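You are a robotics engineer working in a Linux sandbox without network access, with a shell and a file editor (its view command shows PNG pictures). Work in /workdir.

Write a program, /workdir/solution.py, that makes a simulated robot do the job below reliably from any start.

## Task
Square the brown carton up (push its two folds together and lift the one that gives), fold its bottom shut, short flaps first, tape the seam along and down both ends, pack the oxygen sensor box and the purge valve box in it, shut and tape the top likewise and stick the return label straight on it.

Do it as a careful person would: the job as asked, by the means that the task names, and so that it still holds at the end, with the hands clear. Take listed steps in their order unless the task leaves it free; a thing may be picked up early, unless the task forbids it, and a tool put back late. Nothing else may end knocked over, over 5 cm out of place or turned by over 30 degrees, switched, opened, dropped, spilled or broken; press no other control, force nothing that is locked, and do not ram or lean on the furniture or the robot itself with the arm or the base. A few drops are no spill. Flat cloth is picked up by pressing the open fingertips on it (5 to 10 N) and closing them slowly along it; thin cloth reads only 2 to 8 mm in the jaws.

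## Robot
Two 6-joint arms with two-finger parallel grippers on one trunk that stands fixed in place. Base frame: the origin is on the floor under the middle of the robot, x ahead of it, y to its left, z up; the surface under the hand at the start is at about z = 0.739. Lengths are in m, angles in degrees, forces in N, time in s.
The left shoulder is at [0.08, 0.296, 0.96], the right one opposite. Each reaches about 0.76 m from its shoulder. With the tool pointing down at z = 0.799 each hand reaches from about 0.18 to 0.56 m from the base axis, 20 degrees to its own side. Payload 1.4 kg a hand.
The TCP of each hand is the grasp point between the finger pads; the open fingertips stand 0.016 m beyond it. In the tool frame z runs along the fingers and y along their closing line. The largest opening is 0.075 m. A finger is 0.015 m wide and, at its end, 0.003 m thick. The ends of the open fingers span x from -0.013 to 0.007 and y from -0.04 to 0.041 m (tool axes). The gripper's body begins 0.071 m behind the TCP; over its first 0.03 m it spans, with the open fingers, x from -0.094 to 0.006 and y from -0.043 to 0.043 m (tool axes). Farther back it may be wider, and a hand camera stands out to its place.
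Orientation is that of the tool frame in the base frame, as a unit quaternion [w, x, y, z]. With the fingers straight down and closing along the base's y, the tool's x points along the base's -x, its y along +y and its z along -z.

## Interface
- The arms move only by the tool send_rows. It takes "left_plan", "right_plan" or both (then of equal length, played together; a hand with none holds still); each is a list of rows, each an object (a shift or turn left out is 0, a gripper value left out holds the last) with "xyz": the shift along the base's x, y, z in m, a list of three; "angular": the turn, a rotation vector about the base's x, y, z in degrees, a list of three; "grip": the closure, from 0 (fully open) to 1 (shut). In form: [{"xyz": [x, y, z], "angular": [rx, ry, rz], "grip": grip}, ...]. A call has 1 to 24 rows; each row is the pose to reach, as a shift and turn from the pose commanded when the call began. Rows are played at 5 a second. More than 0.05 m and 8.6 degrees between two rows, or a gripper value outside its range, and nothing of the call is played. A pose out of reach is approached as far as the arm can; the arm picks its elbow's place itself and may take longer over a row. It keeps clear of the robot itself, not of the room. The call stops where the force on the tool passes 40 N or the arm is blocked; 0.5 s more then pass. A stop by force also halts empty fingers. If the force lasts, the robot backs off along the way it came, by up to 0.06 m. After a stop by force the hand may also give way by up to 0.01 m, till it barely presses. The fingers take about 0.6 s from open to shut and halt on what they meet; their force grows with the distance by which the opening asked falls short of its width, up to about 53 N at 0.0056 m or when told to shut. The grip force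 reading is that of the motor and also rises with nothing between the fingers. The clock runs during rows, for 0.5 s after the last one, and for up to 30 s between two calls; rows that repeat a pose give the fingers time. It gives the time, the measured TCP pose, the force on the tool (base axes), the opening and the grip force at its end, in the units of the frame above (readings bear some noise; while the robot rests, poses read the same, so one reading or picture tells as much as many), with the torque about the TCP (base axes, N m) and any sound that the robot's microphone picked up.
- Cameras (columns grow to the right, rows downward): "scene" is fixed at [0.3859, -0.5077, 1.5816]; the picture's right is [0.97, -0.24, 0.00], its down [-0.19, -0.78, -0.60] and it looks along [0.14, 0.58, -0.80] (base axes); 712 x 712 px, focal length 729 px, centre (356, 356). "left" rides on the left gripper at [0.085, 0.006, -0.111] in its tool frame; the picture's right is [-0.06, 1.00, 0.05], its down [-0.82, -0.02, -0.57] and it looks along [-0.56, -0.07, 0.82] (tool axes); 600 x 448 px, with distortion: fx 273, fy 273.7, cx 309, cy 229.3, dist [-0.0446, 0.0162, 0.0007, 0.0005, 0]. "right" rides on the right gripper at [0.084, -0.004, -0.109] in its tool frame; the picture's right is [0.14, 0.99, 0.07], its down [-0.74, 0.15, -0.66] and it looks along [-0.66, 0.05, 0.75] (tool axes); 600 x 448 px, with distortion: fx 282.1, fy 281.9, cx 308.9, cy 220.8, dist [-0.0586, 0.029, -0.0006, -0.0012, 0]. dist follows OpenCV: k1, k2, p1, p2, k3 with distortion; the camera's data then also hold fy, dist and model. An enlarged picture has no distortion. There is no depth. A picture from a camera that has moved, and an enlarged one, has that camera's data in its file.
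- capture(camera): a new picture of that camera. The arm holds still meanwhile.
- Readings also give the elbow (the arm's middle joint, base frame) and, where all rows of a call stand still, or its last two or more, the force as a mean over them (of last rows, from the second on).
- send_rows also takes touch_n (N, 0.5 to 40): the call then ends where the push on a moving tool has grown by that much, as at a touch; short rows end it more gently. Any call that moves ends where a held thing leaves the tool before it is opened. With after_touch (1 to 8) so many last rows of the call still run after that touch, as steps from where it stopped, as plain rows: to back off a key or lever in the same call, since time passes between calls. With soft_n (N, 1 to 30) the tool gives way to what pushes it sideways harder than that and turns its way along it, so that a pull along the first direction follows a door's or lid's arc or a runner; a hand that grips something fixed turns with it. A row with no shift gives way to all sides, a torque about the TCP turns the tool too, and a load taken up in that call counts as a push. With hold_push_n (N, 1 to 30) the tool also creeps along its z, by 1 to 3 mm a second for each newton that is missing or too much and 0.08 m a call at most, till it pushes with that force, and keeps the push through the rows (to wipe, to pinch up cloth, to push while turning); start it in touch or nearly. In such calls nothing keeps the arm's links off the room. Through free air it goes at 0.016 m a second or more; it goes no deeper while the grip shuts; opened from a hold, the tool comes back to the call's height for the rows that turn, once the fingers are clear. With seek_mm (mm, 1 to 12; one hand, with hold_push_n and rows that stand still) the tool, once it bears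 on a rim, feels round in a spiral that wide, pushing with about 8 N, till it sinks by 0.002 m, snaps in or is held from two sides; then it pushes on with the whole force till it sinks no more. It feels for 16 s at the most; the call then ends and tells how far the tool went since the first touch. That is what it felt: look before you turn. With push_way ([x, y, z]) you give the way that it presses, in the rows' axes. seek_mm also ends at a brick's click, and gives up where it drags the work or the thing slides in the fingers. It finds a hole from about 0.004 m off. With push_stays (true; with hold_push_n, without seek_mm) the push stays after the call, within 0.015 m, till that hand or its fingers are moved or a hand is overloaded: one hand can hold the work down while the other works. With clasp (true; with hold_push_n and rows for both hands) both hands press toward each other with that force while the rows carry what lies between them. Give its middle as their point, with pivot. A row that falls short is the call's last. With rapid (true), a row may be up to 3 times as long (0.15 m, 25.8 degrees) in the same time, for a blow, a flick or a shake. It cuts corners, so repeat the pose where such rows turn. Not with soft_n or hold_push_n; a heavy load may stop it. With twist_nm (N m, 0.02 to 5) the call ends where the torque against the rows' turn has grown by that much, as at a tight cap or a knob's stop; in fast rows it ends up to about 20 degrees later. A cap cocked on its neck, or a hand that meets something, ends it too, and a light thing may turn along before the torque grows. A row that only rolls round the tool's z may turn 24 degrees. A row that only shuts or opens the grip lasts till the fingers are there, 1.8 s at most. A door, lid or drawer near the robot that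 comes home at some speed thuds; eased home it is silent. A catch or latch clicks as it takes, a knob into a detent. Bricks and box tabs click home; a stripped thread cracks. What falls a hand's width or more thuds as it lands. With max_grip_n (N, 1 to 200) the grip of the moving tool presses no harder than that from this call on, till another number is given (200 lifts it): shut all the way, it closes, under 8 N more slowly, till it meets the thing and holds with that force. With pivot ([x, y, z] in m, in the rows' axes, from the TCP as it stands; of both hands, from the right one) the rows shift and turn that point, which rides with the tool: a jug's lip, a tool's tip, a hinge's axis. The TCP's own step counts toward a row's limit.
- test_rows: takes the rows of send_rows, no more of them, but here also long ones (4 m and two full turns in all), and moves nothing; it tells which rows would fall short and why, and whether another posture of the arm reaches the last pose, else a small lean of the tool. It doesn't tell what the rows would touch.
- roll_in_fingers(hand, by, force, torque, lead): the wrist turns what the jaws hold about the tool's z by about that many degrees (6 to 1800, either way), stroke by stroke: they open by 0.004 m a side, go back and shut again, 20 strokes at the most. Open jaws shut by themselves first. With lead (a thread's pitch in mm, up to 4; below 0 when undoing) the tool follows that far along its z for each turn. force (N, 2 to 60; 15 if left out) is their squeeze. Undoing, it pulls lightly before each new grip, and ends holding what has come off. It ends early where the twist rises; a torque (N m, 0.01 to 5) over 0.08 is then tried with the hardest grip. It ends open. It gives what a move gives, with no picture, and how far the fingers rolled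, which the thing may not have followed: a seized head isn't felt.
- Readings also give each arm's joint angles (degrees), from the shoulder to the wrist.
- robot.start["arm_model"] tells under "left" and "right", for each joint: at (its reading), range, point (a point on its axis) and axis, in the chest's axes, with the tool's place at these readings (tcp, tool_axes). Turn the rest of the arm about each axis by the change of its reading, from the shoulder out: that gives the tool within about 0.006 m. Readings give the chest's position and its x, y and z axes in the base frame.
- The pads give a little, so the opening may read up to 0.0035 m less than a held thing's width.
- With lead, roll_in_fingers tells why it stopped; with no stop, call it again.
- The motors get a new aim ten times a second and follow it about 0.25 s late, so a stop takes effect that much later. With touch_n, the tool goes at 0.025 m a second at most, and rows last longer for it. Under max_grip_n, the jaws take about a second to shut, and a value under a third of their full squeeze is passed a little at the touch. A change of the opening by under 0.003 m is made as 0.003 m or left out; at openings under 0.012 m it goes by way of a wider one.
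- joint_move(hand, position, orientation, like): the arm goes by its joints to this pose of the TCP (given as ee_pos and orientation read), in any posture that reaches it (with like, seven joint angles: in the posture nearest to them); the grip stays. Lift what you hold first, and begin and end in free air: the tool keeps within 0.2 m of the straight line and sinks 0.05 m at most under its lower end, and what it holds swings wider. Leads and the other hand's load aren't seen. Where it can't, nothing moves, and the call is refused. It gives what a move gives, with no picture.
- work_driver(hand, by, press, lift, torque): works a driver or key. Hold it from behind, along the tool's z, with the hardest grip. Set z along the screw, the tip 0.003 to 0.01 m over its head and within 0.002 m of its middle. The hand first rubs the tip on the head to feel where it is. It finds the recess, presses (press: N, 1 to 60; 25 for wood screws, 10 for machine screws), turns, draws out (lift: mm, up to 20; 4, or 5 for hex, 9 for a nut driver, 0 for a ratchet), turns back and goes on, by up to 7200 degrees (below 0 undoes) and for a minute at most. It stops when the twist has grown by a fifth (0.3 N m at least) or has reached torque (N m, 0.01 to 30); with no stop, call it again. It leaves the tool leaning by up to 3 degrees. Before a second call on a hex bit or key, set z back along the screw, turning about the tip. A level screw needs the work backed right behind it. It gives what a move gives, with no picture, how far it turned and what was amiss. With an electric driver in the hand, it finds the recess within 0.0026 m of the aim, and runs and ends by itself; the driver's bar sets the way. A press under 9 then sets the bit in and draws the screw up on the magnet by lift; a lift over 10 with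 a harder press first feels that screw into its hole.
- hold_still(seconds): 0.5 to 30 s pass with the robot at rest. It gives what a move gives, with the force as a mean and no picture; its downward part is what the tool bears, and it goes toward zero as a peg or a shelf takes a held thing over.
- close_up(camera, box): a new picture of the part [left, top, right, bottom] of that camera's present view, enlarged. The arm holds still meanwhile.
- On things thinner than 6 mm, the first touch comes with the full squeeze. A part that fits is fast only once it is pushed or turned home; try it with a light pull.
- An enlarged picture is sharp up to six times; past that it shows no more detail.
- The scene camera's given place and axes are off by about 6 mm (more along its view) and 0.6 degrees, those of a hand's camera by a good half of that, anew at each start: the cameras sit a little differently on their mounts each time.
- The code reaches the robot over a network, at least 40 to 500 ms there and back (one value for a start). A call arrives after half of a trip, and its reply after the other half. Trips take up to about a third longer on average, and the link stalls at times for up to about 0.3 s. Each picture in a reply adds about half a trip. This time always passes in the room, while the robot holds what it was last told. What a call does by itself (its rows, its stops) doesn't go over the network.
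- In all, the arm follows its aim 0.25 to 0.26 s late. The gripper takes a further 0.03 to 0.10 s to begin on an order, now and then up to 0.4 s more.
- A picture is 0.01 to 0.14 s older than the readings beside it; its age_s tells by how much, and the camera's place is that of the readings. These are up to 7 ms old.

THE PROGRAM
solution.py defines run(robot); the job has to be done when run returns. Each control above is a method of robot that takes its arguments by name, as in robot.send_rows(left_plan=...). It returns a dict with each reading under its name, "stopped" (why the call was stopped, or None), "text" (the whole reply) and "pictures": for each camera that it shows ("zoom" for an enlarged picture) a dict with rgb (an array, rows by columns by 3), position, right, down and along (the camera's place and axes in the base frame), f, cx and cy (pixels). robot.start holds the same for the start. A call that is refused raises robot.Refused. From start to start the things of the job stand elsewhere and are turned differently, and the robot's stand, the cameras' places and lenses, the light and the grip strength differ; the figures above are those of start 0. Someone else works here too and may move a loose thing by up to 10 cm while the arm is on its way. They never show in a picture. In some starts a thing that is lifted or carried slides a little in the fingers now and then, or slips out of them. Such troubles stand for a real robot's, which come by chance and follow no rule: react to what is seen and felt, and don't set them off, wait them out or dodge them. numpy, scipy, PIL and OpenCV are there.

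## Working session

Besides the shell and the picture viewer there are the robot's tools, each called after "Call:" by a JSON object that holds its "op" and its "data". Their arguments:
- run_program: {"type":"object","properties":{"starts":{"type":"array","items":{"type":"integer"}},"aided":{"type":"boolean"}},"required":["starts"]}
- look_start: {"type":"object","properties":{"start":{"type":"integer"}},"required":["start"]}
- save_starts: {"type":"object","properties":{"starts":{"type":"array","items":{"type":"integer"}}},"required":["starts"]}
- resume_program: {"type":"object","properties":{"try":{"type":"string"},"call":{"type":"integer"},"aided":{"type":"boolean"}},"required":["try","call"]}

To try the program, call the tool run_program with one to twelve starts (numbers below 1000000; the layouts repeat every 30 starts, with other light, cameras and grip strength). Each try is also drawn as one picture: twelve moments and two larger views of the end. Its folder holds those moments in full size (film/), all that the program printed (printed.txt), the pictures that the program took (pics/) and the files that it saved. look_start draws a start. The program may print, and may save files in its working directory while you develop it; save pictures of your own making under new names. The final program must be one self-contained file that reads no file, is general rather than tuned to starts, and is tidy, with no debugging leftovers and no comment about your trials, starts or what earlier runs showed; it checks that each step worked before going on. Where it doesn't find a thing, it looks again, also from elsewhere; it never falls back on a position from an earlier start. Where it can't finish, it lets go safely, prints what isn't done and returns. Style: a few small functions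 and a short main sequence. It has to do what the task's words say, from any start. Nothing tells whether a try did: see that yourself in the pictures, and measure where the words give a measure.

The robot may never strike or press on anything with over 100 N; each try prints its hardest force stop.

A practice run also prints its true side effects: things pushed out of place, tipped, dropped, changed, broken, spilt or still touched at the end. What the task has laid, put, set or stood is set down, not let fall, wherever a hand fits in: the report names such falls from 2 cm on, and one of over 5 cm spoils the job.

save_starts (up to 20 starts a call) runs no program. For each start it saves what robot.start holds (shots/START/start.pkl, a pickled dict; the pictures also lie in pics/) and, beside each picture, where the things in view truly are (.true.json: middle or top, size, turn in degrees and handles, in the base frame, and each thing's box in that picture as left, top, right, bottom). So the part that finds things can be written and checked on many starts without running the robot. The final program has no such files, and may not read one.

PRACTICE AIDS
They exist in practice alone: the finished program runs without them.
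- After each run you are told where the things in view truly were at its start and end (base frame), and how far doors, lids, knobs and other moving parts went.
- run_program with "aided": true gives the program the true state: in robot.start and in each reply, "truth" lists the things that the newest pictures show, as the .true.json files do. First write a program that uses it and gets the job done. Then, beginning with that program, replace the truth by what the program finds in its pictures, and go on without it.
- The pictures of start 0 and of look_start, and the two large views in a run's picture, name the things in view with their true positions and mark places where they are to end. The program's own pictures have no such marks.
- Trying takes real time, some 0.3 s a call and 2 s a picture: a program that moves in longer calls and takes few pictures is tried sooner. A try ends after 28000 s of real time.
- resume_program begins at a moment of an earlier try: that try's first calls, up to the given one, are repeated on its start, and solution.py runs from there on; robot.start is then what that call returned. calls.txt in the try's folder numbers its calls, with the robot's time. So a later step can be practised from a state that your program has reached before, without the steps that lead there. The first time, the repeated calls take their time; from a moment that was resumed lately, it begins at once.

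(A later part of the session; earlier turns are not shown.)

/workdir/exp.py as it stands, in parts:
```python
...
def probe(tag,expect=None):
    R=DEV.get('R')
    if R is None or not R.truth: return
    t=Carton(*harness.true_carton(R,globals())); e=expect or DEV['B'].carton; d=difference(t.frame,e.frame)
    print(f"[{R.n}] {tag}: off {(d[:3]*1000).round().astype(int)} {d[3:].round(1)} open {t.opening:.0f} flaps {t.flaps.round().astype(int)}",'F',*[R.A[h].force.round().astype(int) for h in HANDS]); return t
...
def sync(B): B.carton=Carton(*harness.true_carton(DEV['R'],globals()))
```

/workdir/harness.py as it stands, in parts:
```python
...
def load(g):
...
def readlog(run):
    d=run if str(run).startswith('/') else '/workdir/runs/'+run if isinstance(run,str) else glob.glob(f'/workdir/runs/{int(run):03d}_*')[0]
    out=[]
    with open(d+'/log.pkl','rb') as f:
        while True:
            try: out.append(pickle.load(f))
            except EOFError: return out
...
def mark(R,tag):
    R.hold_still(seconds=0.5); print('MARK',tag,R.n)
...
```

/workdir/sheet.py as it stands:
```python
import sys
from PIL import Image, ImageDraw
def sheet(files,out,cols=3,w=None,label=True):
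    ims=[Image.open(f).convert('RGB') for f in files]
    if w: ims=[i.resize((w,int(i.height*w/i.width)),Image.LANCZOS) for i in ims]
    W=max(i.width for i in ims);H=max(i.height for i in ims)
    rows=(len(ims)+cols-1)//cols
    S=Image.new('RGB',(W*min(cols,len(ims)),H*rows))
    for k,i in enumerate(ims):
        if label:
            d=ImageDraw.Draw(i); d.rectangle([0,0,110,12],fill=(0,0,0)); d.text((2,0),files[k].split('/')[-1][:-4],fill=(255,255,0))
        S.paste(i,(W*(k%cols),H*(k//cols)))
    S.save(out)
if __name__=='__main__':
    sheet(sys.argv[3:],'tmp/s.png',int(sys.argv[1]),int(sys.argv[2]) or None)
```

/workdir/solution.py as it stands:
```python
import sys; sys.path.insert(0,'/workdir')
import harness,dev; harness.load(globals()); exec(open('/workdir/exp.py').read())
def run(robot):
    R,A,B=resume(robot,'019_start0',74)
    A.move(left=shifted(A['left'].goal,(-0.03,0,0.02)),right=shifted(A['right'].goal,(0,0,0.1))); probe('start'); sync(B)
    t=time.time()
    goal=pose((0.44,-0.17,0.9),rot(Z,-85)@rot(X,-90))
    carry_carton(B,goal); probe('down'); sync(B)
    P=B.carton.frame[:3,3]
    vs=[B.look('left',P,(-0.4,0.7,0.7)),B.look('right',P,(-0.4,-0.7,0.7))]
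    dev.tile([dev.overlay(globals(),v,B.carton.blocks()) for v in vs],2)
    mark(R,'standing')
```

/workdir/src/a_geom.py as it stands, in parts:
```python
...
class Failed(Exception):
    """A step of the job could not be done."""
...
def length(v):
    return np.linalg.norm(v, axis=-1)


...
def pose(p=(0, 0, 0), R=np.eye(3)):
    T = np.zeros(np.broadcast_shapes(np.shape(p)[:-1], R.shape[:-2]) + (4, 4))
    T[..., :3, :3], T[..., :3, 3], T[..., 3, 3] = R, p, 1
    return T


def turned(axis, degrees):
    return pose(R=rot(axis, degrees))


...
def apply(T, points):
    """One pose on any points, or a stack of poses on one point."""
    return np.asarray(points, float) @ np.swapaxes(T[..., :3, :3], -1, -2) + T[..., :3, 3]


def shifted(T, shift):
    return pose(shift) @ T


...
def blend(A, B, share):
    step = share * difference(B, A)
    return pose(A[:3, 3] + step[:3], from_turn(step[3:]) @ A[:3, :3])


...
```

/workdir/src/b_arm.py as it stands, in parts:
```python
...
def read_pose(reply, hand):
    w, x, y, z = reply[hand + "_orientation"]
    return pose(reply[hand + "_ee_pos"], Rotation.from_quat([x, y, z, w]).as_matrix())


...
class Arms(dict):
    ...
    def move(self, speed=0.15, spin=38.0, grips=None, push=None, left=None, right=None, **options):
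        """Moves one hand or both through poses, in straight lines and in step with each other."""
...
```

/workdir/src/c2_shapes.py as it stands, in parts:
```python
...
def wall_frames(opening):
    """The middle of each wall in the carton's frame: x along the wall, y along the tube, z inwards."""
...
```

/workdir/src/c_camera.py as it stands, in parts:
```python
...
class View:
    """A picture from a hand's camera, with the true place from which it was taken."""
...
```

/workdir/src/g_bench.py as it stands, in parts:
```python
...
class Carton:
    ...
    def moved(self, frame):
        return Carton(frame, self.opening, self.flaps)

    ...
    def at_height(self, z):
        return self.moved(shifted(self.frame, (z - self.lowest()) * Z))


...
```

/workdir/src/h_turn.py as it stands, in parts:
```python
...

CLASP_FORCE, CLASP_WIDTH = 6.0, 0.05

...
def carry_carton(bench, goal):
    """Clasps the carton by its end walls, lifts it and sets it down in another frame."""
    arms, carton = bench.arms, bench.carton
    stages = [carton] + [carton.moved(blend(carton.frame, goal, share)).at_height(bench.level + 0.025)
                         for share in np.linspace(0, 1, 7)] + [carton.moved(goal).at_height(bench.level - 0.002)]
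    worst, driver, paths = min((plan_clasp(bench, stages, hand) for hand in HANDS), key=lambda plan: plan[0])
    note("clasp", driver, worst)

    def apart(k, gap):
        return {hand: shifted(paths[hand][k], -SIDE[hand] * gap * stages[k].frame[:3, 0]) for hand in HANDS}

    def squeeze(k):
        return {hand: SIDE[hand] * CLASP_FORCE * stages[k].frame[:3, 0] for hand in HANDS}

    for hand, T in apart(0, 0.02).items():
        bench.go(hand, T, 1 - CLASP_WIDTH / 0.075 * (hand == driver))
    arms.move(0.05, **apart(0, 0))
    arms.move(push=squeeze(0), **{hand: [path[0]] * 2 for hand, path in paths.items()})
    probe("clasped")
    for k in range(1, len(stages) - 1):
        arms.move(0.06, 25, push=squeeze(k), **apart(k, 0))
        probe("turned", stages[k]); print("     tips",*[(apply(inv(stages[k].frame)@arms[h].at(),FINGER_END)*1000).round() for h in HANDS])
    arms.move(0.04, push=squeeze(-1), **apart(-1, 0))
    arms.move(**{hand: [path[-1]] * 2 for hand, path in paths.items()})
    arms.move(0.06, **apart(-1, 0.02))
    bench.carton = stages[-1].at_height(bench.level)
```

```bash
cd /workdir && python3 - <<'E'
import harness,numpy as np
L=harness.readlog('026_start0')
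for l in L:
    if l['n'] in (91,):
        print(l['n'],l['reply']['text'][-400:].replace('\n',' | '))
        for a,b in list(zip(l['args']['left_plan'],l['args']['right_plan']))[:12]: print(np.round(a['xyz'],3),np.round(a['angular'],0),np.round(b['xyz'],3),np.round(b['angular'],0))
E
sed -i 's/CLASP_FORCE, CLASP_WIDTH = 6.0/CLASP_FORCE, CLASP_WIDTH = 11.0/' src/h_turn.py
```

```text
91 e: [-0.09, 0.03, -0.06] | right_grip_width: 0.0 | right_grasp_force: 38.9 | right_joint angles: [-0.1, 27.6, 0.0, 90.7, 42.8, 41.3, 21.4] | right_elbow: [0.202, -0.3, 1.1942] | left joints allow a turn about the tool's z of: [40.0, -200.0] | right joints allow a turn about the tool's z of: [100.0, -140.0] | chest position: [-0.0001, 0.0001, 0.9601] | chest axes: [[1.0, 0.0, 0.0], [0.0, 1.0, 0.0], [0.0, 0.0, 1.0]]
[-0.    -0.008  0.007] [0. 4. 0.] [ 0.001 -0.008  0.006] [ 0.  0. -0.]
[-0.    -0.017  0.014] [0. 7. 0.] [ 0.002 -0.016  0.01 ] [ 0.  1. -0.]
[-0.    -0.025  0.02 ] [ 1. 11.  0.] [ 0.003 -0.025  0.01 ] [ 0.  2. -0.]
[-0.    -0.033  0.027] [ 1. 15.  0.] [ 0.004 -0.033  0.013] [ 0.  2. -0.]
```

Call:
{"op": "resume_program", "data": {"try": "019_start0", "call": 74, "aided": true}}

```text
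start 0: the program ran to its end; ended at 184 s after 36 calls; force stops 0; side effects: none; picture: runs/027_start0/film.png
truly, at the start (base frame, m): brown carton middle [0.465, -0.003, 0.741], turned -92.0 degrees; oxygen sensor box middle [0.473, 0.309, 0.757], turned 55.0 degrees; brown carton inside top [0.42, -0.001, 0.827], turned -92.0 degrees; purge valve box middle [0.351, 0.18, 0.76], turned -25.0 degrees; return label middle [0.58, 0.249, 0.814], turned -88.0 degrees; brown carton front bottom flap middle [0.371, 0.001, 0.741], turned to 0.0 degrees (shut 90.0, open 0.0); brown carton left bottom flap middle [0.376, 0.036, 0.748], turned to 0.0 degrees (shut 90.0, open 0.0); brown carton back bottom flap middle [0.364, -0.168, 0.751], turned to 0.0 degrees (shut 90.0, open 0.0); brown carton right bottom flap middle [0.366, -0.204, 0.744], turned to -0.0 degrees (shut 90.0, open 0.0); brown carton left wall middle [0.466, 0.033, 0.748], turned to 2.0 degrees (shut 90.0, open 0.0); brown carton back wall middle [0.458, -0.172, 0.751], turned to 178.0 degrees (shut 90.0, open 0.0); brown carton right wall middle [0.456, -0.208, 0.744], turned to 2.0 degrees (shut 90.0, open 0.0); brown carton left top flap middle [0.556, 0.029, 0.748], turned to 0.0 degrees (shut 90.0, open 0.0); brown carton front top flap middle [0.558, -0.006, 0.741], turned to 0.0 degrees (shut 90.0, open 0.0); brown carton back top flap middle [0.551, -0.176, 0.751], turned to 0.0 degrees (shut 90.0, open 0.0); label feeder middle [0.606, 0.25, 0.776], turned -88.0 degrees
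truly, at the end (base frame, m): brown carton middle [0.464, -0.074, 0.741], turned -100.0 degrees; oxygen sensor box middle [0.473, 0.309, 0.757], turned 55.0 degrees; purge valve box middle [0.357, 0.227, 0.76], turned -2.0 degrees; return label middle [0.58, 0.249, 0.814], turned -88.0 degrees; brown carton left bottom flap middle [0.396, 0.063, 0.828], turned to 1.3 degrees (shut 90.0, open 0.0); brown carton back wall middle [0.464, -0.069, 0.914], turned to 88.2 degrees (shut 90.0, open 0.0); brown carton back bottom flap middle [0.372, -0.053, 0.915], turned to -0.3 degrees (shut 90.0, open 0.0); brown carton left wall middle [0.485, 0.049, 0.828], turned to 91.8 degrees (shut 90.0, open 0.0); brown carton right wall middle [0.443, -0.192, 0.828], turned to 91.8 degrees (shut 90.0, open 0.0); brown carton right bottom flap middle [0.355, -0.177, 0.828], turned to -1.3 degrees (shut 90.0, open 0.0); brown carton back top flap middle [0.557, -0.085, 0.915], turned to -0.5 degrees (shut 90.0, open 0.0); brown carton right top flap middle [0.532, -0.207, 0.828], turned to -0.1 degrees (shut 90.0, open 0.0); brown carton left top flap middle [0.573, 0.031, 0.828], turned to 3.0 degrees (shut 90.0, open 0.0); brown carton front bottom flap middle [0.371, -0.058, 0.741], turned to 0.1 degrees (shut 90.0, open 0.0); label feeder middle [0.606, 0.25, 0.776], turned -88.0 degrees; brown carton front top flap middle [0.556, -0.09, 0.741], turned to 0.7 degrees (shut 90.0, open 0.0)
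truly, parts that move: brown carton front bottom flap turns from 90 (shut) to 0 (open) degrees: 0 at the start, 0 to 0.7 on the way, 0.1 at the end; brown carton left bottom flap turns from 90 (shut) to 0 (open) degrees: 0 at the start, 0 to 1.3 on the way, 1.3 at the end; brown carton back bottom flap turns from 90 (shut) to 0 (open) degrees: 0 at the start, -1.2 to 0 on the way, -0.3 at the end; brown carton right bottom flap turns from 90 (shut) to 0 (open) degrees: -0 at the start, -1.3 to -0 on the way, -1.3 at the end; brown carton left wall turns from 90 (shut) to 0 (open) degrees: 2 at the start, 2 to 99.9 on the way, 91.8 at the end; brown carton back wall turns from 90 (shut) to 0 (open) degrees: 178 at the start, 55.4 to 178 on the way, 88.2 at the end; brown carton right wall turns from 90 (shut) to 0 (open) degrees: 2 at the start, 2 to 124.6 on the way, 91.8 at the end; brown carton left top flap turns from 90 (shut) to 0 (open) degrees: 0 at the start, 0 to 3 on the way, 3 at the end
[79] start: off [0 0 0] [0. 0. 0.] open 92 flaps [ 1 -1 -1  1  0  0 -1 10] F [ 1 -1  0] [-2  1 -1]
  clasp left 0.13
[86] clasped: off [ 1 -1  0] [-0.  -0.1 -0.1] open 91 flaps [ 1 -1 -1  1  0  0 -1 10] F [ 2 12  1] [ -3 -11   2]
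[88] turned: off [-3 -1 -5] [-0.2  1.3 -0.6] open 91 flaps [ 1 -1 -1  1  0  0 -1 10] F [ 1  8 -3] [ -5 -12  -2]
     tips [-123.   -1.   21.] [124.  -2.  24.]
[90] turned: off [-2 -3 -6] [ 2.8  0.  -0.4] open 93 flaps [ 1 -1 -1  1  0  0 -1 10] F [ 1 11 -2] [ -1 -10  -1]
     tips [-122.   -1.   25.] [126.   1.  18.]
[92] turned: off [  0 -35 -40] [ 21.6 -32.4 -13.5] open 100 flaps [ 1 -1 -1  1  1  0 -1  3] F [-1  0 -1] [-4  0 -1]
     tips [-90. -19.  24.] [ 98. -14.  29.]
[94] turned: off [   7    4 -100] [ -1.5 -45.   -7. ] open 91 flaps [ 0 -1  0  1  1  0  0  3] F [-3  2 -1] [-3  1  0]
     tips [-85. -31.  25.] [ 87. -23.  28.]
[96] turned: off [  11   38 -103] [ -2.  -60.   -8.2] open 91 flaps [ 0 -1  0  1  1  0  0  3] F [-3  1  0] [-3  2 -1]
     tips [-87. -30.  20.] [ 85. -22.  22.]
[98] turned: off [ 16  72 -94] [ -2.5 -75.1  -9.5] open 91 flaps [ 0 -1  0  1  1  0  0  3] F [-4  1  0] [-5  3 -1]
     tips [-90. -26.  15.] [ 83. -21.  19.]
[100] turned: off [ 20 101 -73] [ -2.9 -90.1 -10.8] open 88 flaps [ 0 -1  0  1  1  0  0  3] F [-6  2  0] [-3  3  0]
     tips [-92. -26.  14.] [ 81. -17.  14.]
[104] down: off [ 23 122 -50] [ -2.8 -90.1 -10.9] open 102 flaps [ 0 -1  0  1  1  0  0  3] F [1 1 7] [-4  3  0]
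MARK standing 110
```

```bash
cd /workdir && ls runs/027_start0/pics | head -20; python3 sheet.py 2 700 runs/02[67]_start0/pics/11[24]_scene.png
```

```text
095_scene.json
095_scene.png
096_left.json
096_left.png
097_right.json
097_right.png
098_scene.json
098_scene.png
100_scene.json
100_scene.png
101_scene.json
101_scene.png
108_scene.json
108_scene.png
110_scene.json
110_scene.png
112_scene.json
112_scene.png
114_scene.json
114_scene.png
```

View /workdir/tmp/s.png

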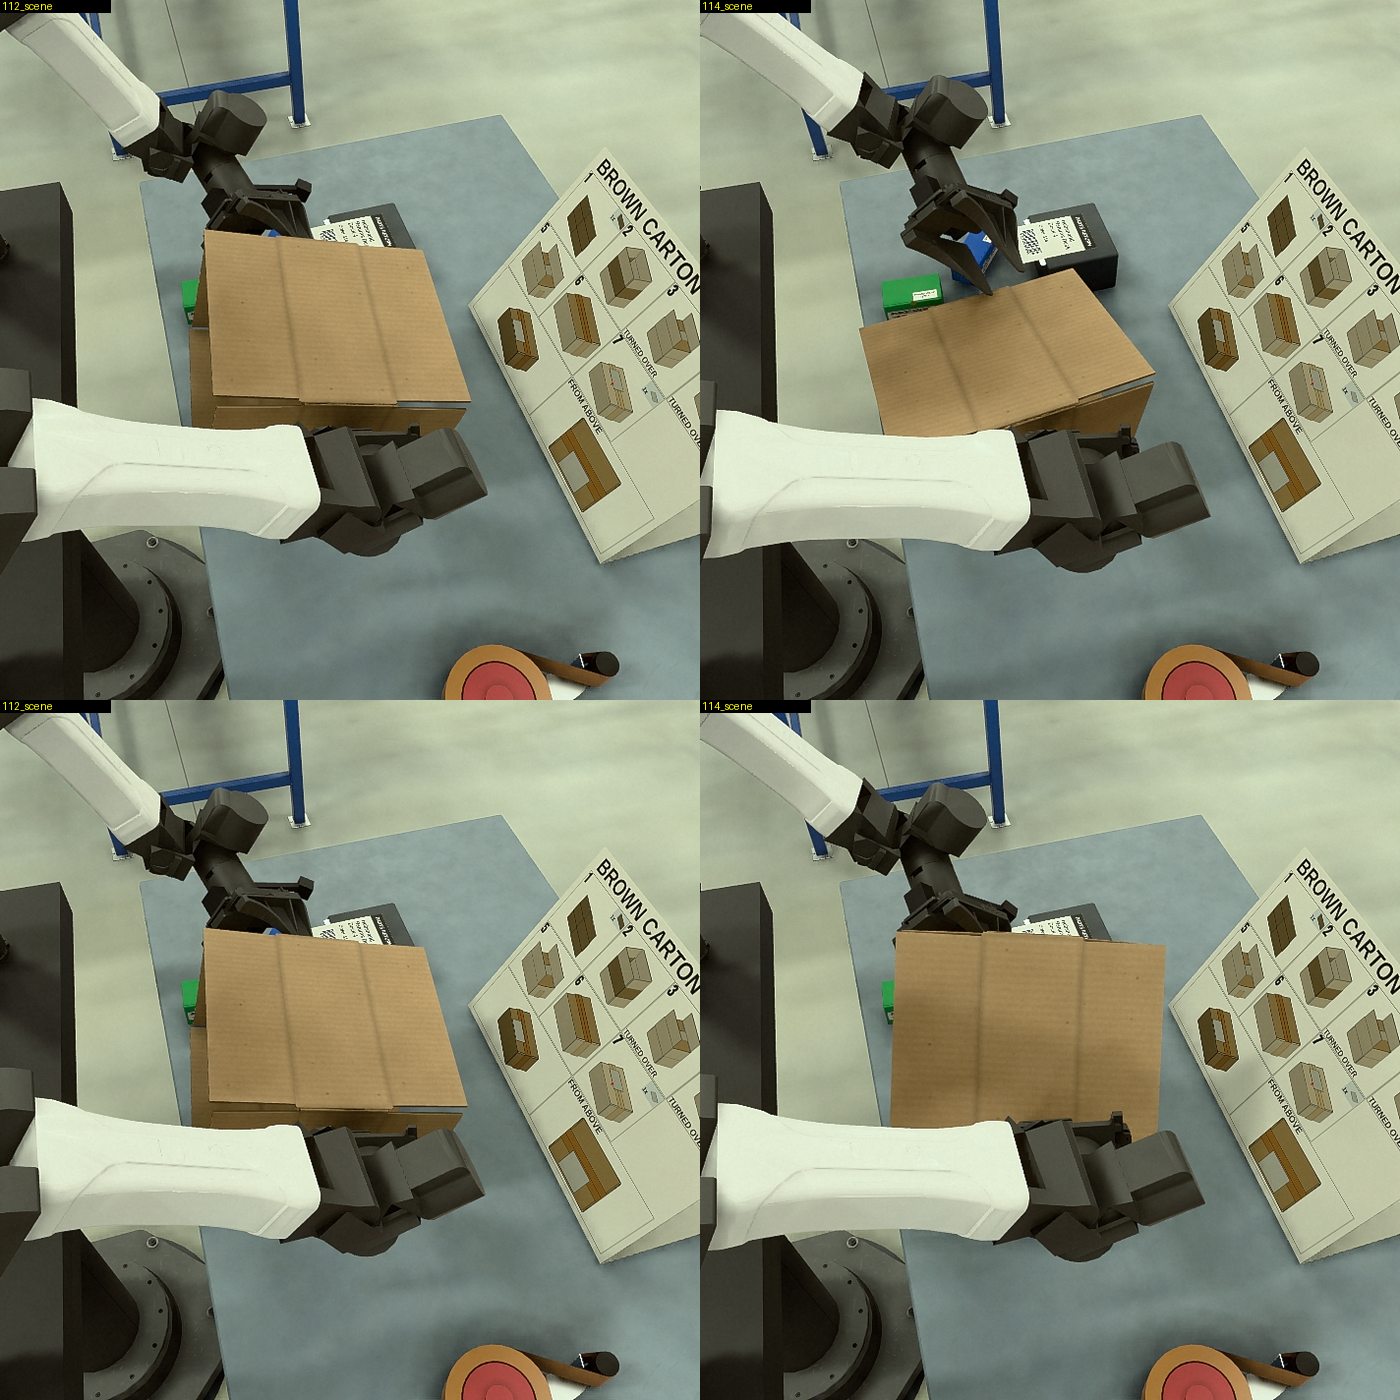

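```bash
cd /workdir && cp src/h_turn.py tmp/h_turn_bak.py && python3 - <<'E'
p='src/h_turn.py'; s=open(p).read()
a=s.index('    for k in range(1, len(stages) - 1):'); b=s.index('    arms.move(0.04, push')
s=s[:a]+'''    arms.move(0.06, 25, push=squeeze(2), **{h:paths[h][1:3] for h in HANDS})
    for f in np.linspace(0,1,8)[1:]:
        arms.move(0.06, 25, push=squeeze(2), **{h:blend(paths[h][2],paths[h][3],f) for h in HANDS})
        t=probe("turned", carton.moved(blend(stages[2].frame,stages[3].frame,f))); w=wall_frames(t.opening)
        print("     tips",*[(apply(inv(t.frame@w[s])@arms[h].at(),FINGER_END)*1000).round() for h,s in zip(HANDS,(LEFT,RIGHT))]); View(arms,'right')
    raise Failed()
'''+s[b:]
s=s.replace('CLASP_WIDTH = 11.0','CLASP_WIDTH = 7.0')
open(p,'w').write(s)
E
```

```text
(no output)
```

Call:
{"op": "resume_program", "data": {"try": "019_start0", "call": 74, "aided": true}}

```text
start 0: the program crashed; ended at 169 s after 34 calls; force stops 0; side effects: none; picture: runs/028_start0/film.png
truly, at the start (base frame, m): brown carton middle [0.465, -0.003, 0.741], turned -92.0 degrees; oxygen sensor box middle [0.473, 0.309, 0.757], turned 55.0 degrees; brown carton inside top [0.42, -0.001, 0.827], turned -92.0 degrees; purge valve box middle [0.351, 0.18, 0.76], turned -25.0 degrees; return label middle [0.58, 0.249, 0.814], turned -88.0 degrees; brown carton front bottom flap middle [0.371, 0.001, 0.741], turned to 0.0 degrees (shut 90.0, open 0.0); brown carton left bottom flap middle [0.376, 0.036, 0.748], turned to 0.0 degrees (shut 90.0, open 0.0); brown carton back bottom flap middle [0.364, -0.168, 0.751], turned to 0.0 degrees (shut 90.0, open 0.0); brown carton right bottom flap middle [0.366, -0.204, 0.744],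 turned to -0.0 degrees (shut 90.0, open 0.0); brown carton left wall middle [0.466, 0.033, 0.748], turned to 2.0 degrees (shut 90.0, open 0.0); brown carton back wall middle [0.458, -0.172, 0.751], turned to 178.0 degrees (shut 90.0, open 0.0); brown carton right wall middle [0.456, -0.208, 0.744], turned to 2.0 degrees (shut 90.0, open 0.0); brown carton left top flap middle [0.556, 0.029, 0.748], turned to 0.0 degrees (shut 90.0, open 0.0); brown carton front top flap middle [0.558, -0.006, 0.741], turned to 0.0 degrees (shut 90.0, open 0.0); brown carton back top flap middle [0.551, -0.176, 0.751], turned to 0.0 degrees (shut 90.0, open 0.0); label feeder middle [0.606, 0.25, 0.776], turned -88.0 degrees
truly, at the end (base frame, m): brown carton middle [0.454, -0.002, 0.768], turned -86.0 degrees; oxygen sensor box middle [0.473, 0.309, 0.757], turned 55.0 degrees; purge valve box middle [0.357, 0.227, 0.76], turned -2.0 degrees; return label middle [0.58, 0.249, 0.814], turned -88.0 degrees; brown carton right wall middle [0.463, -0.132, 0.882], turned to 67.9 degrees (shut 90.0, open 0.0); brown carton back wall middle [0.456, -0.026, 0.94], turned to 112.1 degrees (shut 90.0, open 0.0); brown carton right bottom flap middle [0.373, -0.139, 0.882], turned to -1.2 degrees (shut 90.0, open 0.0); brown carton back top flap middle [0.549, -0.02, 0.941], turned to -0.9 degrees (shut 90.0, open 0.0); brown carton right top flap middle [0.553, -0.126, 0.882], turned to -0.0 degrees (shut 90.0, open 0.0); brown carton left wall middle [0.447, 0.104, 0.827], turned to 67.9 degrees (shut 90.0, open 0.0); brown carton left top flap middle [0.537, 0.108, 0.827], turned to 2.7 degrees (shut 90.0, open 0.0); brown carton back bottom flap middle [0.362, -0.032, 0.941], turned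 to -1.0 degrees (shut 90.0, open 0.0); brown carton front top flap middle [0.548, 0.005, 0.769], turned to 0.3 degrees (shut 90.0, open 0.0); brown carton front bottom flap middle [0.36, -0.008, 0.769], turned to 1.1 degrees (shut 90.0, open 0.0); label feeder middle [0.606, 0.25, 0.776], turned -88.0 degrees; red tape gun middle [0.543, -0.431, 0.768], turned 33.0 degrees
truly, parts that move: brown carton front bottom flap turns from 90 (shut) to 0 (open) degrees: 0 at the start, 0 to 1.3 on the way, 1.1 at the end; brown carton left bottom flap turns from 90 (shut) to 0 (open) degrees: 0 at the start, 0 to 1.3 on the way, 1.3 at the end; brown carton back bottom flap turns from 90 (shut) to 0 (open) degrees: 0 at the start, -1.2 to 0 on the way, -1 at the end; brown carton right bottom flap turns from 90 (shut) to 0 (open) degrees: -0 at the start, -1.3 to -0 on the way, -1.2 at the end; brown carton left wall turns from 90 (shut) to 0 (open) degrees: 2 at the start, 2 to 67.9 on the way, 67.9 at the end; brown carton back wall turns from 90 (shut) to 0 (open) degrees: 178 at the start, 88.2 to 178 on the way, 112.1 at the end; brown carton right wall turns from 90 (shut) to 0 (open) degrees: 2 at the start, 2 to 91.8 on the way, 67.9 at the end; brown carton left top flap turns from 90 (shut) to 0 (open) degrees: 0 at the start, 0 to 2.7 on the way, 2.7 at the end
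[79] start: off [0 0 0] [0. 0. 0.] open 92 flaps [ 1 -1 -1  1  0  0 -1 10] F [ 2 -2 -1] [-1  0 -2]
  clasp left 0.13
[86] clasped: off [ 1 -1  0] [ 0.  -0.1 -0.1] open 91 flaps [ 1 -1 -1  1  0  0 -1 10] F [2 8 0] [-4 -8  0]
[89] turned: off [-1 -2 -5] [1.2 0.9 0.5] open 91 flaps [ 1 -1 -1  1  0  0 -1 10] F [ 0  6 -3] [-1 -6 -2]
     tips [-26.  -1.  -3.] [29. -1. -1.]
[92] turned: off [-1 -2 -5] [1.4 0.8 0.7] open 91 flaps [ 1 -1 -1  1  0  0 -1 10] F [-2  7 -2] [-2 -6 -2]
     tips [-25.  -1.  -4.] [29. -1. -1.]
[95] turned: off [-1 -2 -4] [0.1 1.2 0.7] open 90 flaps [ 1 -1 -1  1  0  0 -1 10] F [-1  7 -2] [-4 -5 -1]
     tips [-26.  -1.  -4.] [27. -1. -1.]
[98] turned: off [ -4   9 -31] [-15.3 -23.3  10.2] open 59 flaps [ 1 -1 -1  1  1  0 -1 10] F [-2  2 -4] [-2 -3 -2]
     tips [-85.  17.  -7.] [27. -0. -6.]
[101] turned: off [ -7  16 -40] [-17.6 -25.7  12.9] open 54 flaps [ 1 -1 -1  1  0  0 -1 10] F [-2  2 -2] [-1 -2 -1]
     tips [-103.   19.   -4.] [33. -2. -4.]
[104] turned: off [ -7  20 -43] [-17.9 -27.9  13.2] open 54 flaps [ 1 -1 -1  1  0  0 -1 10] F [2 1 0] [ 2 -1 -1]
     tips [-113.   18.    2.] [37. -2. -4.]
[107] turned: off [ -8  29 -58] [-10.9 -30.1  11.3] open 67 flaps [ 1 -1 -1  1  0  0 -1 10] F [-1  0 -1] [-4  1 -1]
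     tips [-121.   18.   29.] [63. -2. -6.]
Traceback (most recent call last):
  File "solution.py", line 8, in run
    carry_carton(B,goal); probe('down'); sync(B)
    ~~~~~~~~~~~~^^^^^^^^
  File "/workdir/src/h_turn.py", line 53, in carry_carton
    raise Failed()
<run_path>.Failed
```

```bash
cd /workdir && cp tmp/h_turn_bak.py src/h_turn.py && python3 - <<'E'
p='src/h_turn.py'; s=open(p).read()
a=s.index('    for k in range(1, len(stages) - 1):')
s=s[:a]+'''    for k in range(1, len(stages)):
        arms.move(0.07, 28, push=squeeze(k), **apart(k, 0))
        probe("turned", stages[k])
        if length(np.subtract(*(apply(arm.at(), FINGER_END) for arm in arms.values()))) < LONG - 0.008:
            break
    arms.move(**{hand: [path[k]] * 2 for hand, path in paths.items()})
    arms.move(0.06, **apart(k, 0.03))
    bench.carton = stages[k].at_height(bench.level)
    return k
'''
s=s.replace('CLASP_WIDTH = 11.0','CLASP_WIDTH = 7.0')
open(p,'w').write(s)
p='solution.py'; s=open(p).read()
s=s.replace("    carry_carton(B,goal); probe('down'); sync(B)\n","""    for i in range(2):
        k=carry_carton(B,goal); probe('down'); sync(B)
        if k==8: break
""")
open(p,'w').write(s)
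E
```

```text
(no output)
```

Call:
{"op": "resume_program", "data": {"try": "019_start0", "call": 74, "aided": true}}

```text
start 0: the program ran to its end; ended at 190 s after 38 calls; force stops 0; side effects: none; picture: runs/029_start0/film.png
truly, at the start (base frame, m): brown carton middle [0.465, -0.003, 0.741], turned -92.0 degrees; oxygen sensor box middle [0.473, 0.309, 0.757], turned 55.0 degrees; brown carton inside top [0.42, -0.001, 0.827], turned -92.0 degrees; purge valve box middle [0.351, 0.18, 0.76], turned -25.0 degrees; return label middle [0.58, 0.249, 0.814], turned -88.0 degrees; brown carton front bottom flap middle [0.371, 0.001, 0.741], turned to 0.0 degrees (shut 90.0, open 0.0); brown carton left bottom flap middle [0.376, 0.036, 0.748], turned to 0.0 degrees (shut 90.0, open 0.0); brown carton back bottom flap middle [0.364, -0.168, 0.751], turned to 0.0 degrees (shut 90.0, open 0.0); brown carton right bottom flap middle [0.366, -0.204, 0.744], turned to -0.0 degrees (shut 90.0, open 0.0); brown carton left wall middle [0.466, 0.033, 0.748], turned to 2.0 degrees (shut 90.0, open 0.0); brown carton back wall middle [0.458, -0.172, 0.751], turned to 178.0 degrees (shut 90.0, open 0.0); brown carton right wall middle [0.456, -0.208, 0.744], turned to 2.0 degrees (shut 90.0, open 0.0); brown carton left top flap middle [0.556, 0.029, 0.748], turned to 0.0 degrees (shut 90.0, open 0.0); brown carton front top flap middle [0.558, -0.006, 0.741], turned to 0.0 degrees (shut 90.0, open 0.0); brown carton back top flap middle [0.551, -0.176, 0.751], turned to 0.0 degrees (shut 90.0, open 0.0); label feeder middle [0.606, 0.25, 0.776], turned -88.0 degrees
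truly, at the end (base frame, m): brown carton middle [0.445, 0.009, 0.741], turned -78.0 degrees; oxygen sensor box middle [0.473, 0.309, 0.757], turned 55.0 degrees; purge valve box middle [0.357, 0.227, 0.76], turned -2.0 degrees; return label middle [0.58, 0.249, 0.814], turned -88.0 degrees; brown carton back bottom flap middle [0.366, -0.071, 0.903], turned to -0.3 degrees (shut 90.0, open 0.0); brown carton back wall middle [0.458, -0.052, 0.903], turned to 111.4 degrees (shut 90.0, open 0.0); brown carton right bottom flap middle [0.389, -0.16, 0.821], turned to -1.2 degrees (shut 90.0, open 0.0); brown carton right wall middle [0.477, -0.141, 0.821], turned to 68.6 degrees (shut 90.0, open 0.0); brown carton left wall middle [0.426, 0.098, 0.823], turned to 68.6 degrees (shut 90.0, open 0.0); brown carton left bottom flap middle [0.338, 0.078, 0.822], turned to 1.2 degrees (shut 90.0, open 0.0); brown carton left top flap middle [0.515, 0.115, 0.822], turned to 2.5 degrees (shut 90.0, open 0.0); brown carton back top flap middle [0.55, -0.032, 0.903], turned to -0.7 degrees (shut 90.0, open 0.0); brown carton right top flap middle [0.565, -0.122, 0.821], turned to -0.0 degrees (shut 90.0, open 0.0); brown carton front bottom flap middle [0.353, -0.01, 0.741], turned to 0.7 degrees (shut 90.0, open 0.0); brown carton front top flap middle [0.537, 0.028, 0.741], turned to 0.1 degrees (shut 90.0, open 0.0); label feeder middle [0.606, 0.25, 0.776], turned -88.0 degrees
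truly, parts that move: brown carton front bottom flap turns from 90 (shut) to 0 (open) degrees: 0 at the start, 0 to 1 on the way, 0.7 at the end; brown carton left bottom flap turns from 90 (shut) to 0 (open) degrees: 0 at the start, 0 to 1.3 on the way, 1.2 at the end; brown carton back bottom flap turns from 90 (shut) to 0 (open) degrees: 0 at the start, -1.2 to 0 on the way, -0.3 at the end; brown carton right bottom flap turns from 90 (shut) to 0 (open) degrees: -0 at the start, -1.3 to -0 on the way, -1.2 at the end; brown carton left wall turns from 90 (shut) to 0 (open) degrees: 2 at the start, 2 to 68.6 on the way, 68.6 at the end; brown carton back wall turns from 90 (shut) to 0 (open) degrees: 178 at the start, 88.2 to 178 on the way, 111.4 at the end; brown carton right wall turns from 90 (shut) to 0 (open) degrees: 2 at the start, 2 to 91.8 on the way, 68.6 at the end; brown carton left top flap turns from 90 (shut) to 0 (open) degrees: 0 at the start, 0 to 2.5 on the way, 2.5 at the end
[79] start: off [0 0 0] [0. 0. 0.] open 92 flaps [ 1 -1 -1  1  0  0 -1 10] F [ 2 -2 -1] [-1  0 -2]
  clasp left 0.13
[86] clasped: off [1 0 0] [ 0.1 -0.   0.1] open 91 flaps [ 1 -1 -1  1  0  0 -1 10] F [2 8 3] [-2 -8  0]
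[88] turned: off [-1  0 -4] [-0.5  0.8 -0.2] open 90 flaps [ 1 -1 -1  1  0  0 -1 10] F [ 1  5 -4] [ 1 -8 -1]
[90] turned: off [ 0 -3 -5] [0.7 0.4 0.6] open 91 flaps [ 1 -1 -1  1  0  0 -1 10] F [ 2  8 -3] [-1 -6 -3]
[92] turned: off [-25  18 -49] [-14.1 -30.7  16.9] open 63 flaps [ 1 -1 -1  1  0  0 -1 10] F [ 0  0 -1] [-3  0 -2]
[95] down: off [-19  10 -63] [  4.1 -29.9  13.1] open 75 flaps [ 1 -1  0  1  1  0 -1 10] F [ 0  0 -1] [-5  3 -1]
  clasp left 0.00
[101] clasped: off [ 11 -10  33] [-17.7  -3.7   3.1] open 49 flaps [ 1 -1  0  1  0  0 -1 10] F [-3  2  1] [ 0 -2 -1]
[103] turned: off [5 0 8] [-18.   -3.1   2.9] open 48 flaps [ 1 -1  0  1  0  0 -1 10] F [-1  0 -2] [ 3 -2 -3]
[106] down: off [ 8 12 -3] [0.  0.1 2.5] open 69 flaps [ 1 -1  0  1  0  0 -1  2] F [ 1 -1 -2] [-2  1  0]
MARK standing 112
```

```bash
cd /workdir && cp src/h_turn.py tmp/h_turn_bak.py && python3 - <<'E'
p='src/h_turn.py'; s=open(p).read()
s=s.replace('''    for k in range(1, len(stages)):
''','''    print(paths['left'][0], paths['left'][3]); print([ (inv(s.frame)@T)[:3,2].round(2) for s,T in zip(stages,paths['left'])][::4])
    for z in (0.04,0.08,0.12,0.025):
        arms.move(0.07, push=squeeze(0), **{h:shifted(T,z*Z) for h,T in apart(0,0).items()}); probe("up",carton.moved(shifted(carton.frame,z*Z)))
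    for k in range(1, len(stages)):
''')
open(p,'w').write(s)
p='solution.py'; s=open(p).read()
s=s.replace("range(2)","range(1)"); s=s[:s.index("    P=B.carton")]
open(p,'w').write(s)
E
```

```text
(no output)
```

Call:
{"op": "resume_program", "data": {"try": "019_start0", "call": 74, "aided": true}}

```text
start 0: the program ran to its end; ended at 171 s after 30 calls; force stops 0; side effects: none; picture: runs/030_start0/film.png
truly, at the start (base frame, m): brown carton middle [0.465, -0.003, 0.741], turned -92.0 degrees; oxygen sensor box middle [0.473, 0.309, 0.757], turned 55.0 degrees; brown carton inside top [0.42, -0.001, 0.827], turned -92.0 degrees; purge valve box middle [0.351, 0.18, 0.76], turned -25.0 degrees; return label middle [0.58, 0.249, 0.814], turned -88.0 degrees; brown carton front bottom flap middle [0.371, 0.001, 0.741], turned to 0.0 degrees (shut 90.0, open 0.0); brown carton left bottom flap middle [0.376, 0.036, 0.748], turned to 0.0 degrees (shut 90.0, open 0.0); brown carton back bottom flap middle [0.364, -0.168, 0.751], turned to 0.0 degrees (shut 90.0, open 0.0); brown carton right bottom flap middle [0.366, -0.204, 0.744], turned to -0.0 degrees (shut 90.0, open 0.0); brown carton left wall middle [0.466, 0.033, 0.748], turned to 2.0 degrees (shut 90.0, open 0.0); brown carton back wall middle [0.458, -0.172, 0.751], turned to 178.0 degrees (shut 90.0, open 0.0); brown carton right wall middle [0.456, -0.208, 0.744], turned to 2.0 degrees (shut 90.0, open 0.0); brown carton left top flap middle [0.556, 0.029, 0.748], turned to 0.0 degrees (shut 90.0, open 0.0); brown carton front top flap middle [0.558, -0.006, 0.741], turned to 0.0 degrees (shut 90.0, open 0.0); brown carton back top flap middle [0.551, -0.176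, 0.751], turned to 0.0 degrees (shut 90.0, open 0.0); label feeder middle [0.606, 0.25, 0.776], turned -88.0 degrees
truly, at the end (base frame, m): brown carton middle [0.442, -0.021, 0.741], turned -79.0 degrees; oxygen sensor box middle [0.473, 0.309, 0.757], turned 55.0 degrees; brown carton inside top [0.398, -0.03, 0.827], turned -79.0 degrees; purge valve box middle [0.357, 0.227, 0.76], turned -2.0 degrees; return label middle [0.58, 0.249, 0.814], turned -88.0 degrees; brown carton right wall middle [0.469, -0.159, 0.825], turned to 76.7 degrees (shut 90.0, open 0.0); brown carton right bottom flap middle [0.381, -0.178, 0.825], turned to -1.2 degrees (shut 90.0, open 0.0); brown carton back wall middle [0.449, -0.059, 0.91], turned to 103.3 degrees (shut 90.0, open 0.0); brown carton right top flap middle [0.558, -0.142, 0.825], turned to 0.0 degrees (shut 90.0, open 0.0); brown carton back bottom flap middle [0.357, -0.078, 0.91], turned to -0.4 degrees (shut 90.0, open 0.0); brown carton back top flap middle [0.541, -0.041, 0.911], turned to -0.8 degrees (shut 90.0, open 0.0); brown carton left bottom flap middle [0.333, 0.061, 0.826], turned to 1.2 degrees (shut 90.0, open 0.0); brown carton front top flap middle [0.533, -0.002, 0.741], turned to 0.9 degrees (shut 90.0, open 0.0); label feeder middle [0.606, 0.25, 0.776], turned -88.0 degrees; brown carton front bottom flap middle [0.35, -0.04, 0.741], turned to 0.8 degrees (shut 90.0, open 0.0); red tape gun middle [0.543, -0.431, 0.768], turned 33.0 degrees
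truly, parts that move: brown carton front bottom flap turns from 90 (shut) to 0 (open) degrees: 0 at the start, 0 to 1.1 on the way, 0.8 at the end; brown carton left bottom flap turns from 90 (shut) to 0 (open) degrees: 0 at the start, 0 to 1.3 on the way, 1.2 at the end; brown carton back bottom flap turns from 90 (shut) to 0 (open) degrees: 0 at the start, -1.2 to 0 on the way, -0.4 at the end; brown carton right bottom flap turns from 90 (shut) to 0 (open) degrees: -0 at the start, -1.3 to -0 on the way, -1.2 at the end; brown carton left wall turns from 90 (shut) to 0 (open) degrees: 2 at the start, 2 to 2 on the way, 2 at the end; brown carton back wall turns from 90 (shut) to 0 (open) degrees: 178 at the start, 88.2 to 178 on the way, 103.3 at the end; brown carton right wall turns from 90 (shut) to 0 (open) degrees: 2 at the start, 2 to 91.8 on the way, 76.7 at the end; brown carton left top flap turns from 90 (shut) to 0 (open) degrees: 0 at the start, 0 to 0 on the way, 0 at the end
[79] start: off [0 0 0] [0. 0. 0.] open 92 flaps [ 1 -1 -1  1  0  0 -1 10] F [ 2 -2 -1] [-1  0 -2]
  clasp left 0.13
[86] clasped: off [ 1 -1  0] [ 0.  -0.  -0.1] open 91 flaps [ 1 -1 -1  1  0  0 -1 10] F [2 8 1] [-3 -8  0]
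[[ 0.855  0.368  0.366  0.474]
 [ 0.406 -0.034 -0.913  0.17 ]
 [-0.323  0.929 -0.179  0.853]
 [ 0.     0.     0.     1.   ]] [[ 0.567  0.784  0.251  0.473]
 [ 0.415 -0.009 -0.91   0.103]
 [-0.711  0.62  -0.331  0.933]
 [ 0.     0.     0.     1.   ]]
[array([ 0.87,  0.46, -0.18]), array([ 0.89,  0.42, -0.17]), array([ 0.91,  0.39, -0.15])]
[88] up: off [-2 -1 -4] [-0.3  1.6 -0.3] open 90 flaps [ 1 -1 -1  1  0  0 -1 10] F [ 2  7 -5] [-1 -8  0]
[90] up: off [-1  0 -5] [-0.5  1.6 -0.4] open 90 flaps [ 1 -1 -1  1  0  0 -1 10] F [ 2  7 -3] [ 0 -8 -3]
[92] up: off [ 0  0 -5] [-0.2  1.3 -0.3] open 90 flaps [ 1 -1 -1  1  0  0 -1 10] F [ 2  6 -3] [-3 -8 -3]
[94] up: off [-2  0 -4] [-0.8  1.7  0.1] open 90 flaps [ 1 -1 -1  1  0  0 -1 10] F [1 8 0] [-1 -7  0]
[96] turned: off [-2  0 -5] [-0.9  2.1  0. ] open 90 flaps [ 1 -1 -1  1  0  0 -1 10] F [-2  4  2] [-2 -7  0]
[98] turned: off [-2 -2 -5] [0.7 1.2 0.4] open 91 flaps [ 1 -1 -1  1  0  0 -1 10] F [ 0  6 -3] [ 2 -6 -2]
[100] turned: off [-24  15 -48] [-14.4 -30.5  16.6] open 65 flaps [ 1 -1 -1  1  1  0 -1 10] F [-1  1 -2] [-3 -1 -1]
[103] down: off [-17   3 -63] [  4.7 -29.8  15. ] open 77 flaps [ 1 -1  0  1  1  0 -1 10] F [-2 -2 -1] [-2  1 -1]
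```

```bash
cd /workdir && cp tmp/h_turn_bak.py src/h_turn.py && python3 - <<'E'
p='solution.py'; s=open(p).read()
s=s.replace("goal=pose((0.44,-0.17,0.9),rot(Z,-85)@rot(X,-90))","goal=B.carton.frame@turned(X,-90)")
s+="    mark(R,'standing')\n"
open(p,'w').write(s)
E
```

```text
(no output)
```

Call:
{"op": "resume_program", "data": {"try": "019_start0", "call": 74, "aided": true}}

```text
start 0: the program ran to its end; ended at 169 s after 22 calls; force stops 0; side effects: none; picture: runs/031_start0/film.png
truly, at the start (base frame, m): brown carton middle [0.465, -0.003, 0.741], turned -92.0 degrees; oxygen sensor box middle [0.473, 0.309, 0.757], turned 55.0 degrees; brown carton inside top [0.42, -0.001, 0.827], turned -92.0 degrees; purge valve box middle [0.351, 0.18, 0.76], turned -25.0 degrees; return label middle [0.58, 0.249, 0.814], turned -88.0 degrees; brown carton front bottom flap middle [0.371, 0.001, 0.741], turned to 0.0 degrees (shut 90.0, open 0.0); brown carton left bottom flap middle [0.376, 0.036, 0.748], turned to 0.0 degrees (shut 90.0, open 0.0); brown carton back bottom flap middle [0.364, -0.168, 0.751], turned to 0.0 degrees (shut 90.0, open 0.0); brown carton right bottom flap middle [0.366, -0.204, 0.744], turned to -0.0 degrees (shut 90.0, open 0.0); brown carton left wall middle [0.466, 0.033, 0.748], turned to 2.0 degrees (shut 90.0, open 0.0); brown carton back wall middle [0.458, -0.172, 0.751], turned to 178.0 degrees (shut 90.0, open 0.0); brown carton right wall middle [0.456, -0.208, 0.744], turned to 2.0 degrees (shut 90.0, open 0.0); brown carton left top flap middle [0.556, 0.029, 0.748], turned to 0.0 degrees (shut 90.0, open 0.0); brown carton front top flap middle [0.558, -0.006, 0.741], turned to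 0.0 degrees (shut 90.0, open 0.0); brown carton back top flap middle [0.551, -0.176, 0.751], turned to 0.0 degrees (shut 90.0, open 0.0); label feeder middle [0.606, 0.25, 0.776], turned -88.0 degrees
truly, at the end (base frame, m): brown carton middle [0.465, -0.005, 0.741], turned -102.0 degrees; oxygen sensor box middle [0.473, 0.309, 0.757], turned 55.0 degrees; purge valve box middle [0.357, 0.227, 0.76], turned -2.0 degrees; return label middle [0.58, 0.249, 0.814], turned -88.0 degrees; brown carton right wall middle [0.441, -0.121, 0.828], turned to 91.8 degrees (shut 90.0, open 0.0); brown carton right top flap middle [0.529, -0.14, 0.828], turned to -0.0 degrees (shut 90.0, open 0.0); brown carton right bottom flap middle [0.353, -0.104, 0.828], turned to -1.3 degrees (shut 90.0, open 0.0); brown carton back wall middle [0.466, 0.001, 0.914], turned to 88.2 degrees (shut 90.0, open 0.0); brown carton back top flap middle [0.558, -0.018, 0.915], turned to -1.0 degrees (shut 90.0, open 0.0); label feeder middle [0.606, 0.25, 0.776], turned -88.0 degrees; brown carton back bottom flap middle [0.374, 0.02, 0.915], turned to -1.0 degrees (shut 90.0, open 0.0); brown carton front top flap middle [0.557, -0.024, 0.741], turned to 0.5 degrees (shut 90.0, open 0.0); brown carton front bottom flap middle [0.373, 0.014, 0.741], turned to 0.7 degrees (shut 90.0, open 0.0); red tape gun middle [0.543, -0.431, 0.768], turned 33.0 degrees; leaflet middle [0.837, -0.071, 0.872], turned -88.0 degrees
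truly, parts that move: brown carton front bottom flap turns from 90 (shut) to 0 (open) degrees: 0 at the start, 0 to 0.7 on the way, 0.7 at the end; brown carton left bottom flap turns from 90 (shut) to 0 (open) degrees: 0 at the start, 0 to 0 on the way, 0 at the end; brown carton back bottom flap turns from 90 (shut) to 0 (open) degrees: 0 at the start, -1.2 to 0 on the way, -1 at the end; brown carton right bottom flap turns from 90 (shut) to 0 (open) degrees: -0 at the start, -1.3 to -0 on the way, -1.3 at the end; brown carton left wall turns from 90 (shut) to 0 (open) degrees: 2 at the start, 2 to 2 on the way, 2 at the end; brown carton back wall turns from 90 (shut) to 0 (open) degrees: 178 at the start, 61.1 to 178 on the way, 88.2 at the end; brown carton right wall turns from 90 (shut) to 0 (open) degrees: 2 at the start, 2 to 118.9 on the way, 91.8 at the end; brown carton left top flap turns from 90 (shut) to 0 (open) degrees: 0 at the start, 0 to 0 on the way, 0 at the end
[79] start: off [0 0 0] [0. 0. 0.] open 92 flaps [ 1 -1 -1  1  0  0 -1 10] F [ 2 -3  0] [ 0  0 -2]
  clasp right 0.00
[87] clasped: off [3 1 0] [ 0.1 -0.1 -0.6] open 91 flaps [ 1 -1 -1  1  0  0 -1 10] F [ 0  7 -1] [ -2 -10   1]
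[89] turned: off [  1   1 -12] [ 6.4 -0.8 -2.8] open 101 flaps [ 1 -1 -1  1  0  0 -1 10] F [ 2  6 -2] [ 1 -5 -4]
[91] turned: off [ -5  -4 -29] [ 13.  -16.7  -4.9] open 119 flaps [ 1 -1 -1  1  0  0 -1 10] F [ 1  2 -2] [-2 -1  0]
[94] down: off [ -6 -25 -33] [ -2.1 -14.8  -4.8] open 92 flaps [ 1 -1 -1  1  0  0 -1 10] F [1 1 0] [ 1  1 -1]
MARK standing 96
```

```bash
cd /workdir && python3 - <<'E'
import harness,numpy as np
g={}; harness.load(g); globals().update(g)
for run,ns in (('031_start0',(86,88,90)),('028_start0',(88,91,94,97,100))):
    L=harness.readlog(run)
    for l in L:
        if l['n'] in ns and 'left_ee_pos' in l['reply']:
            r=l['reply']
            for h in HANDS:
                T=read_pose(r,h); print(l['n'],h[0],apply(T,FINGER_END),'z',T[:3,2].round(2),'y',T[:3,1].round(2),r[h+'_wrist_force'],r[h+'_wrist_torque'],r[h+'_grip_width'],r[h+'_grasp_force'])
E
python3 sheet.py 3 520 runs/031_start0/pics/1{09,11,13}_scene.png
```

```text
86 l [0.481 0.149 0.833] z [ 0.27 -0.9  -0.35] y [ 0.42  0.43 -0.8 ] [0.1, 7.4, -0.6] [0.02, -0.01, 0.01] 0.0 38.1
86 r [ 0.46  -0.098  0.825] z [ 0.42  0.85 -0.3 ] y [-0.68  0.08 -0.73] [-1.7, -9.7, 0.9] [-0.08, 0.1, 0.13] 0.0495 0.1
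88 l [0.483 0.149 0.858] z [ 0.27 -0.9  -0.34] y [ 0.42  0.43 -0.8 ] [1.7, 5.5, -1.9] [0.13, -0.05, 0.05] 0.0 38.4
88 r [ 0.458 -0.094  0.849] z [ 0.41  0.86 -0.31] y [-0.69  0.07 -0.72] [1.1, -5.2, -3.6] [-0.14, -0.03, 0.01] 0.0498 0.0
90 l [0.477 0.141 0.892] z [ 0.24 -0.92 -0.31] y [ 0.4   0.39 -0.83] [1.1, 2.0, -2.2] [0.1, -0.06, 0.1] 0.0 39.0
90 r [ 0.454 -0.081  0.896] z [ 0.28  0.9  -0.33] y [-0.83  0.06 -0.55] [-2.0, -0.8, -0.3] [-0.07, -0.04, -0.01] 0.0495 0.1
88 l [0.476 0.108 0.917] z [ 0.26 -0.93 -0.24] y [ 0.64 -0.02  0.77] [0.3, 6.4, -3.0] [0.0, -0.05, -0.03] 0.0498 0.5
88 r [ 0.466 -0.139  0.915] z [ 0.24  0.71 -0.66] y [0.13 0.65 0.75] [-0.7, -6.2, -1.7] [-0.12, -0.07, -0.04] 0.0 39.1
91 l [0.476 0.104 0.92 ] z [ 0.26 -0.93 -0.26] y [ 0.67 -0.02  0.74] [-2.2, 6.7, -1.8] [0.07, -0.04, -0.03] 0.0498 0.6
91 r [ 0.467 -0.144  0.918] z [ 0.24  0.71 -0.66] y [0.13 0.65 0.75] [-1.9, -5.5, -1.6] [-0.16, -0.01, 0.03] 0.0 38.0
94 l [0.475 0.099 0.922] z [ 0.24 -0.93 -0.26] y [ 0.7  -0.02  0.71] [-0.6, 7.1, -2.5] [-0.03, -0.05, -0.03] 0.0498 0.2
94 r [ 0.468 -0.148  0.924] z [ 0.24  0.71 -0.66] y [0.13 0.65 0.75] [-4.5, -4.9, -1.1] [-0.19, 0.01, -0.09] 0.0 38.9
97 l [0.468 0.083 0.927] z [ 0.21 -0.94 -0.27] y [ 0.73 -0.03  0.69] [-1.7, 2.0, -4.1] [0.15, -0.11, -0.01] 0.0498 0.2
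97 r [ 0.468 -0.148  0.932] z [ 0.23  0.73 -0.64] y [0.12 0.63 0.77] [-1.9, -3.4, -1.7] [-0.14, 0.0, -0.03] 0.0 38.6
100 l [0.463 0.074 0.932] z [ 0.17 -0.95 -0.27] y [ 0.75 -0.05  0.66] [-1.8, 2.3, -2.1] [0.11, -0.07, 0.01] 0.0498 0.2
100 r [ 0.467 -0.144  0.938] z [ 0.22  0.75 -0.62] y [0.11 0.61 0.78] [-1.1, -2.3, -0.9] [-0.07, -0.02, -0.03] 0.0 38.4Traceback (most recent call last):
  File "/workdir/sheet.py", line 15, in <module>
    sheet(sys.argv[3:],'tmp/s.png',int(sys.argv[1]),int(sys.argv[2]) or None)
    ~~~~~^^^^^^^^^^^^^^^^^^^^^^^^^^^^^^^^^^^^^^^^^^^^^^^^^^^^^^^^^^^^^^^^^^^^
  File "/workdir/sheet.py", line 4, in sheet
    ims=[Image.open(f).convert('RGB') for f in files]
         ~~~~~~~~~~^^^
    fp = builtins.open(filename, "rb")
FileNotFoundError: [Errno 2] No such file or directory: 'runs/031_start0/pics/109_scene.png'
```

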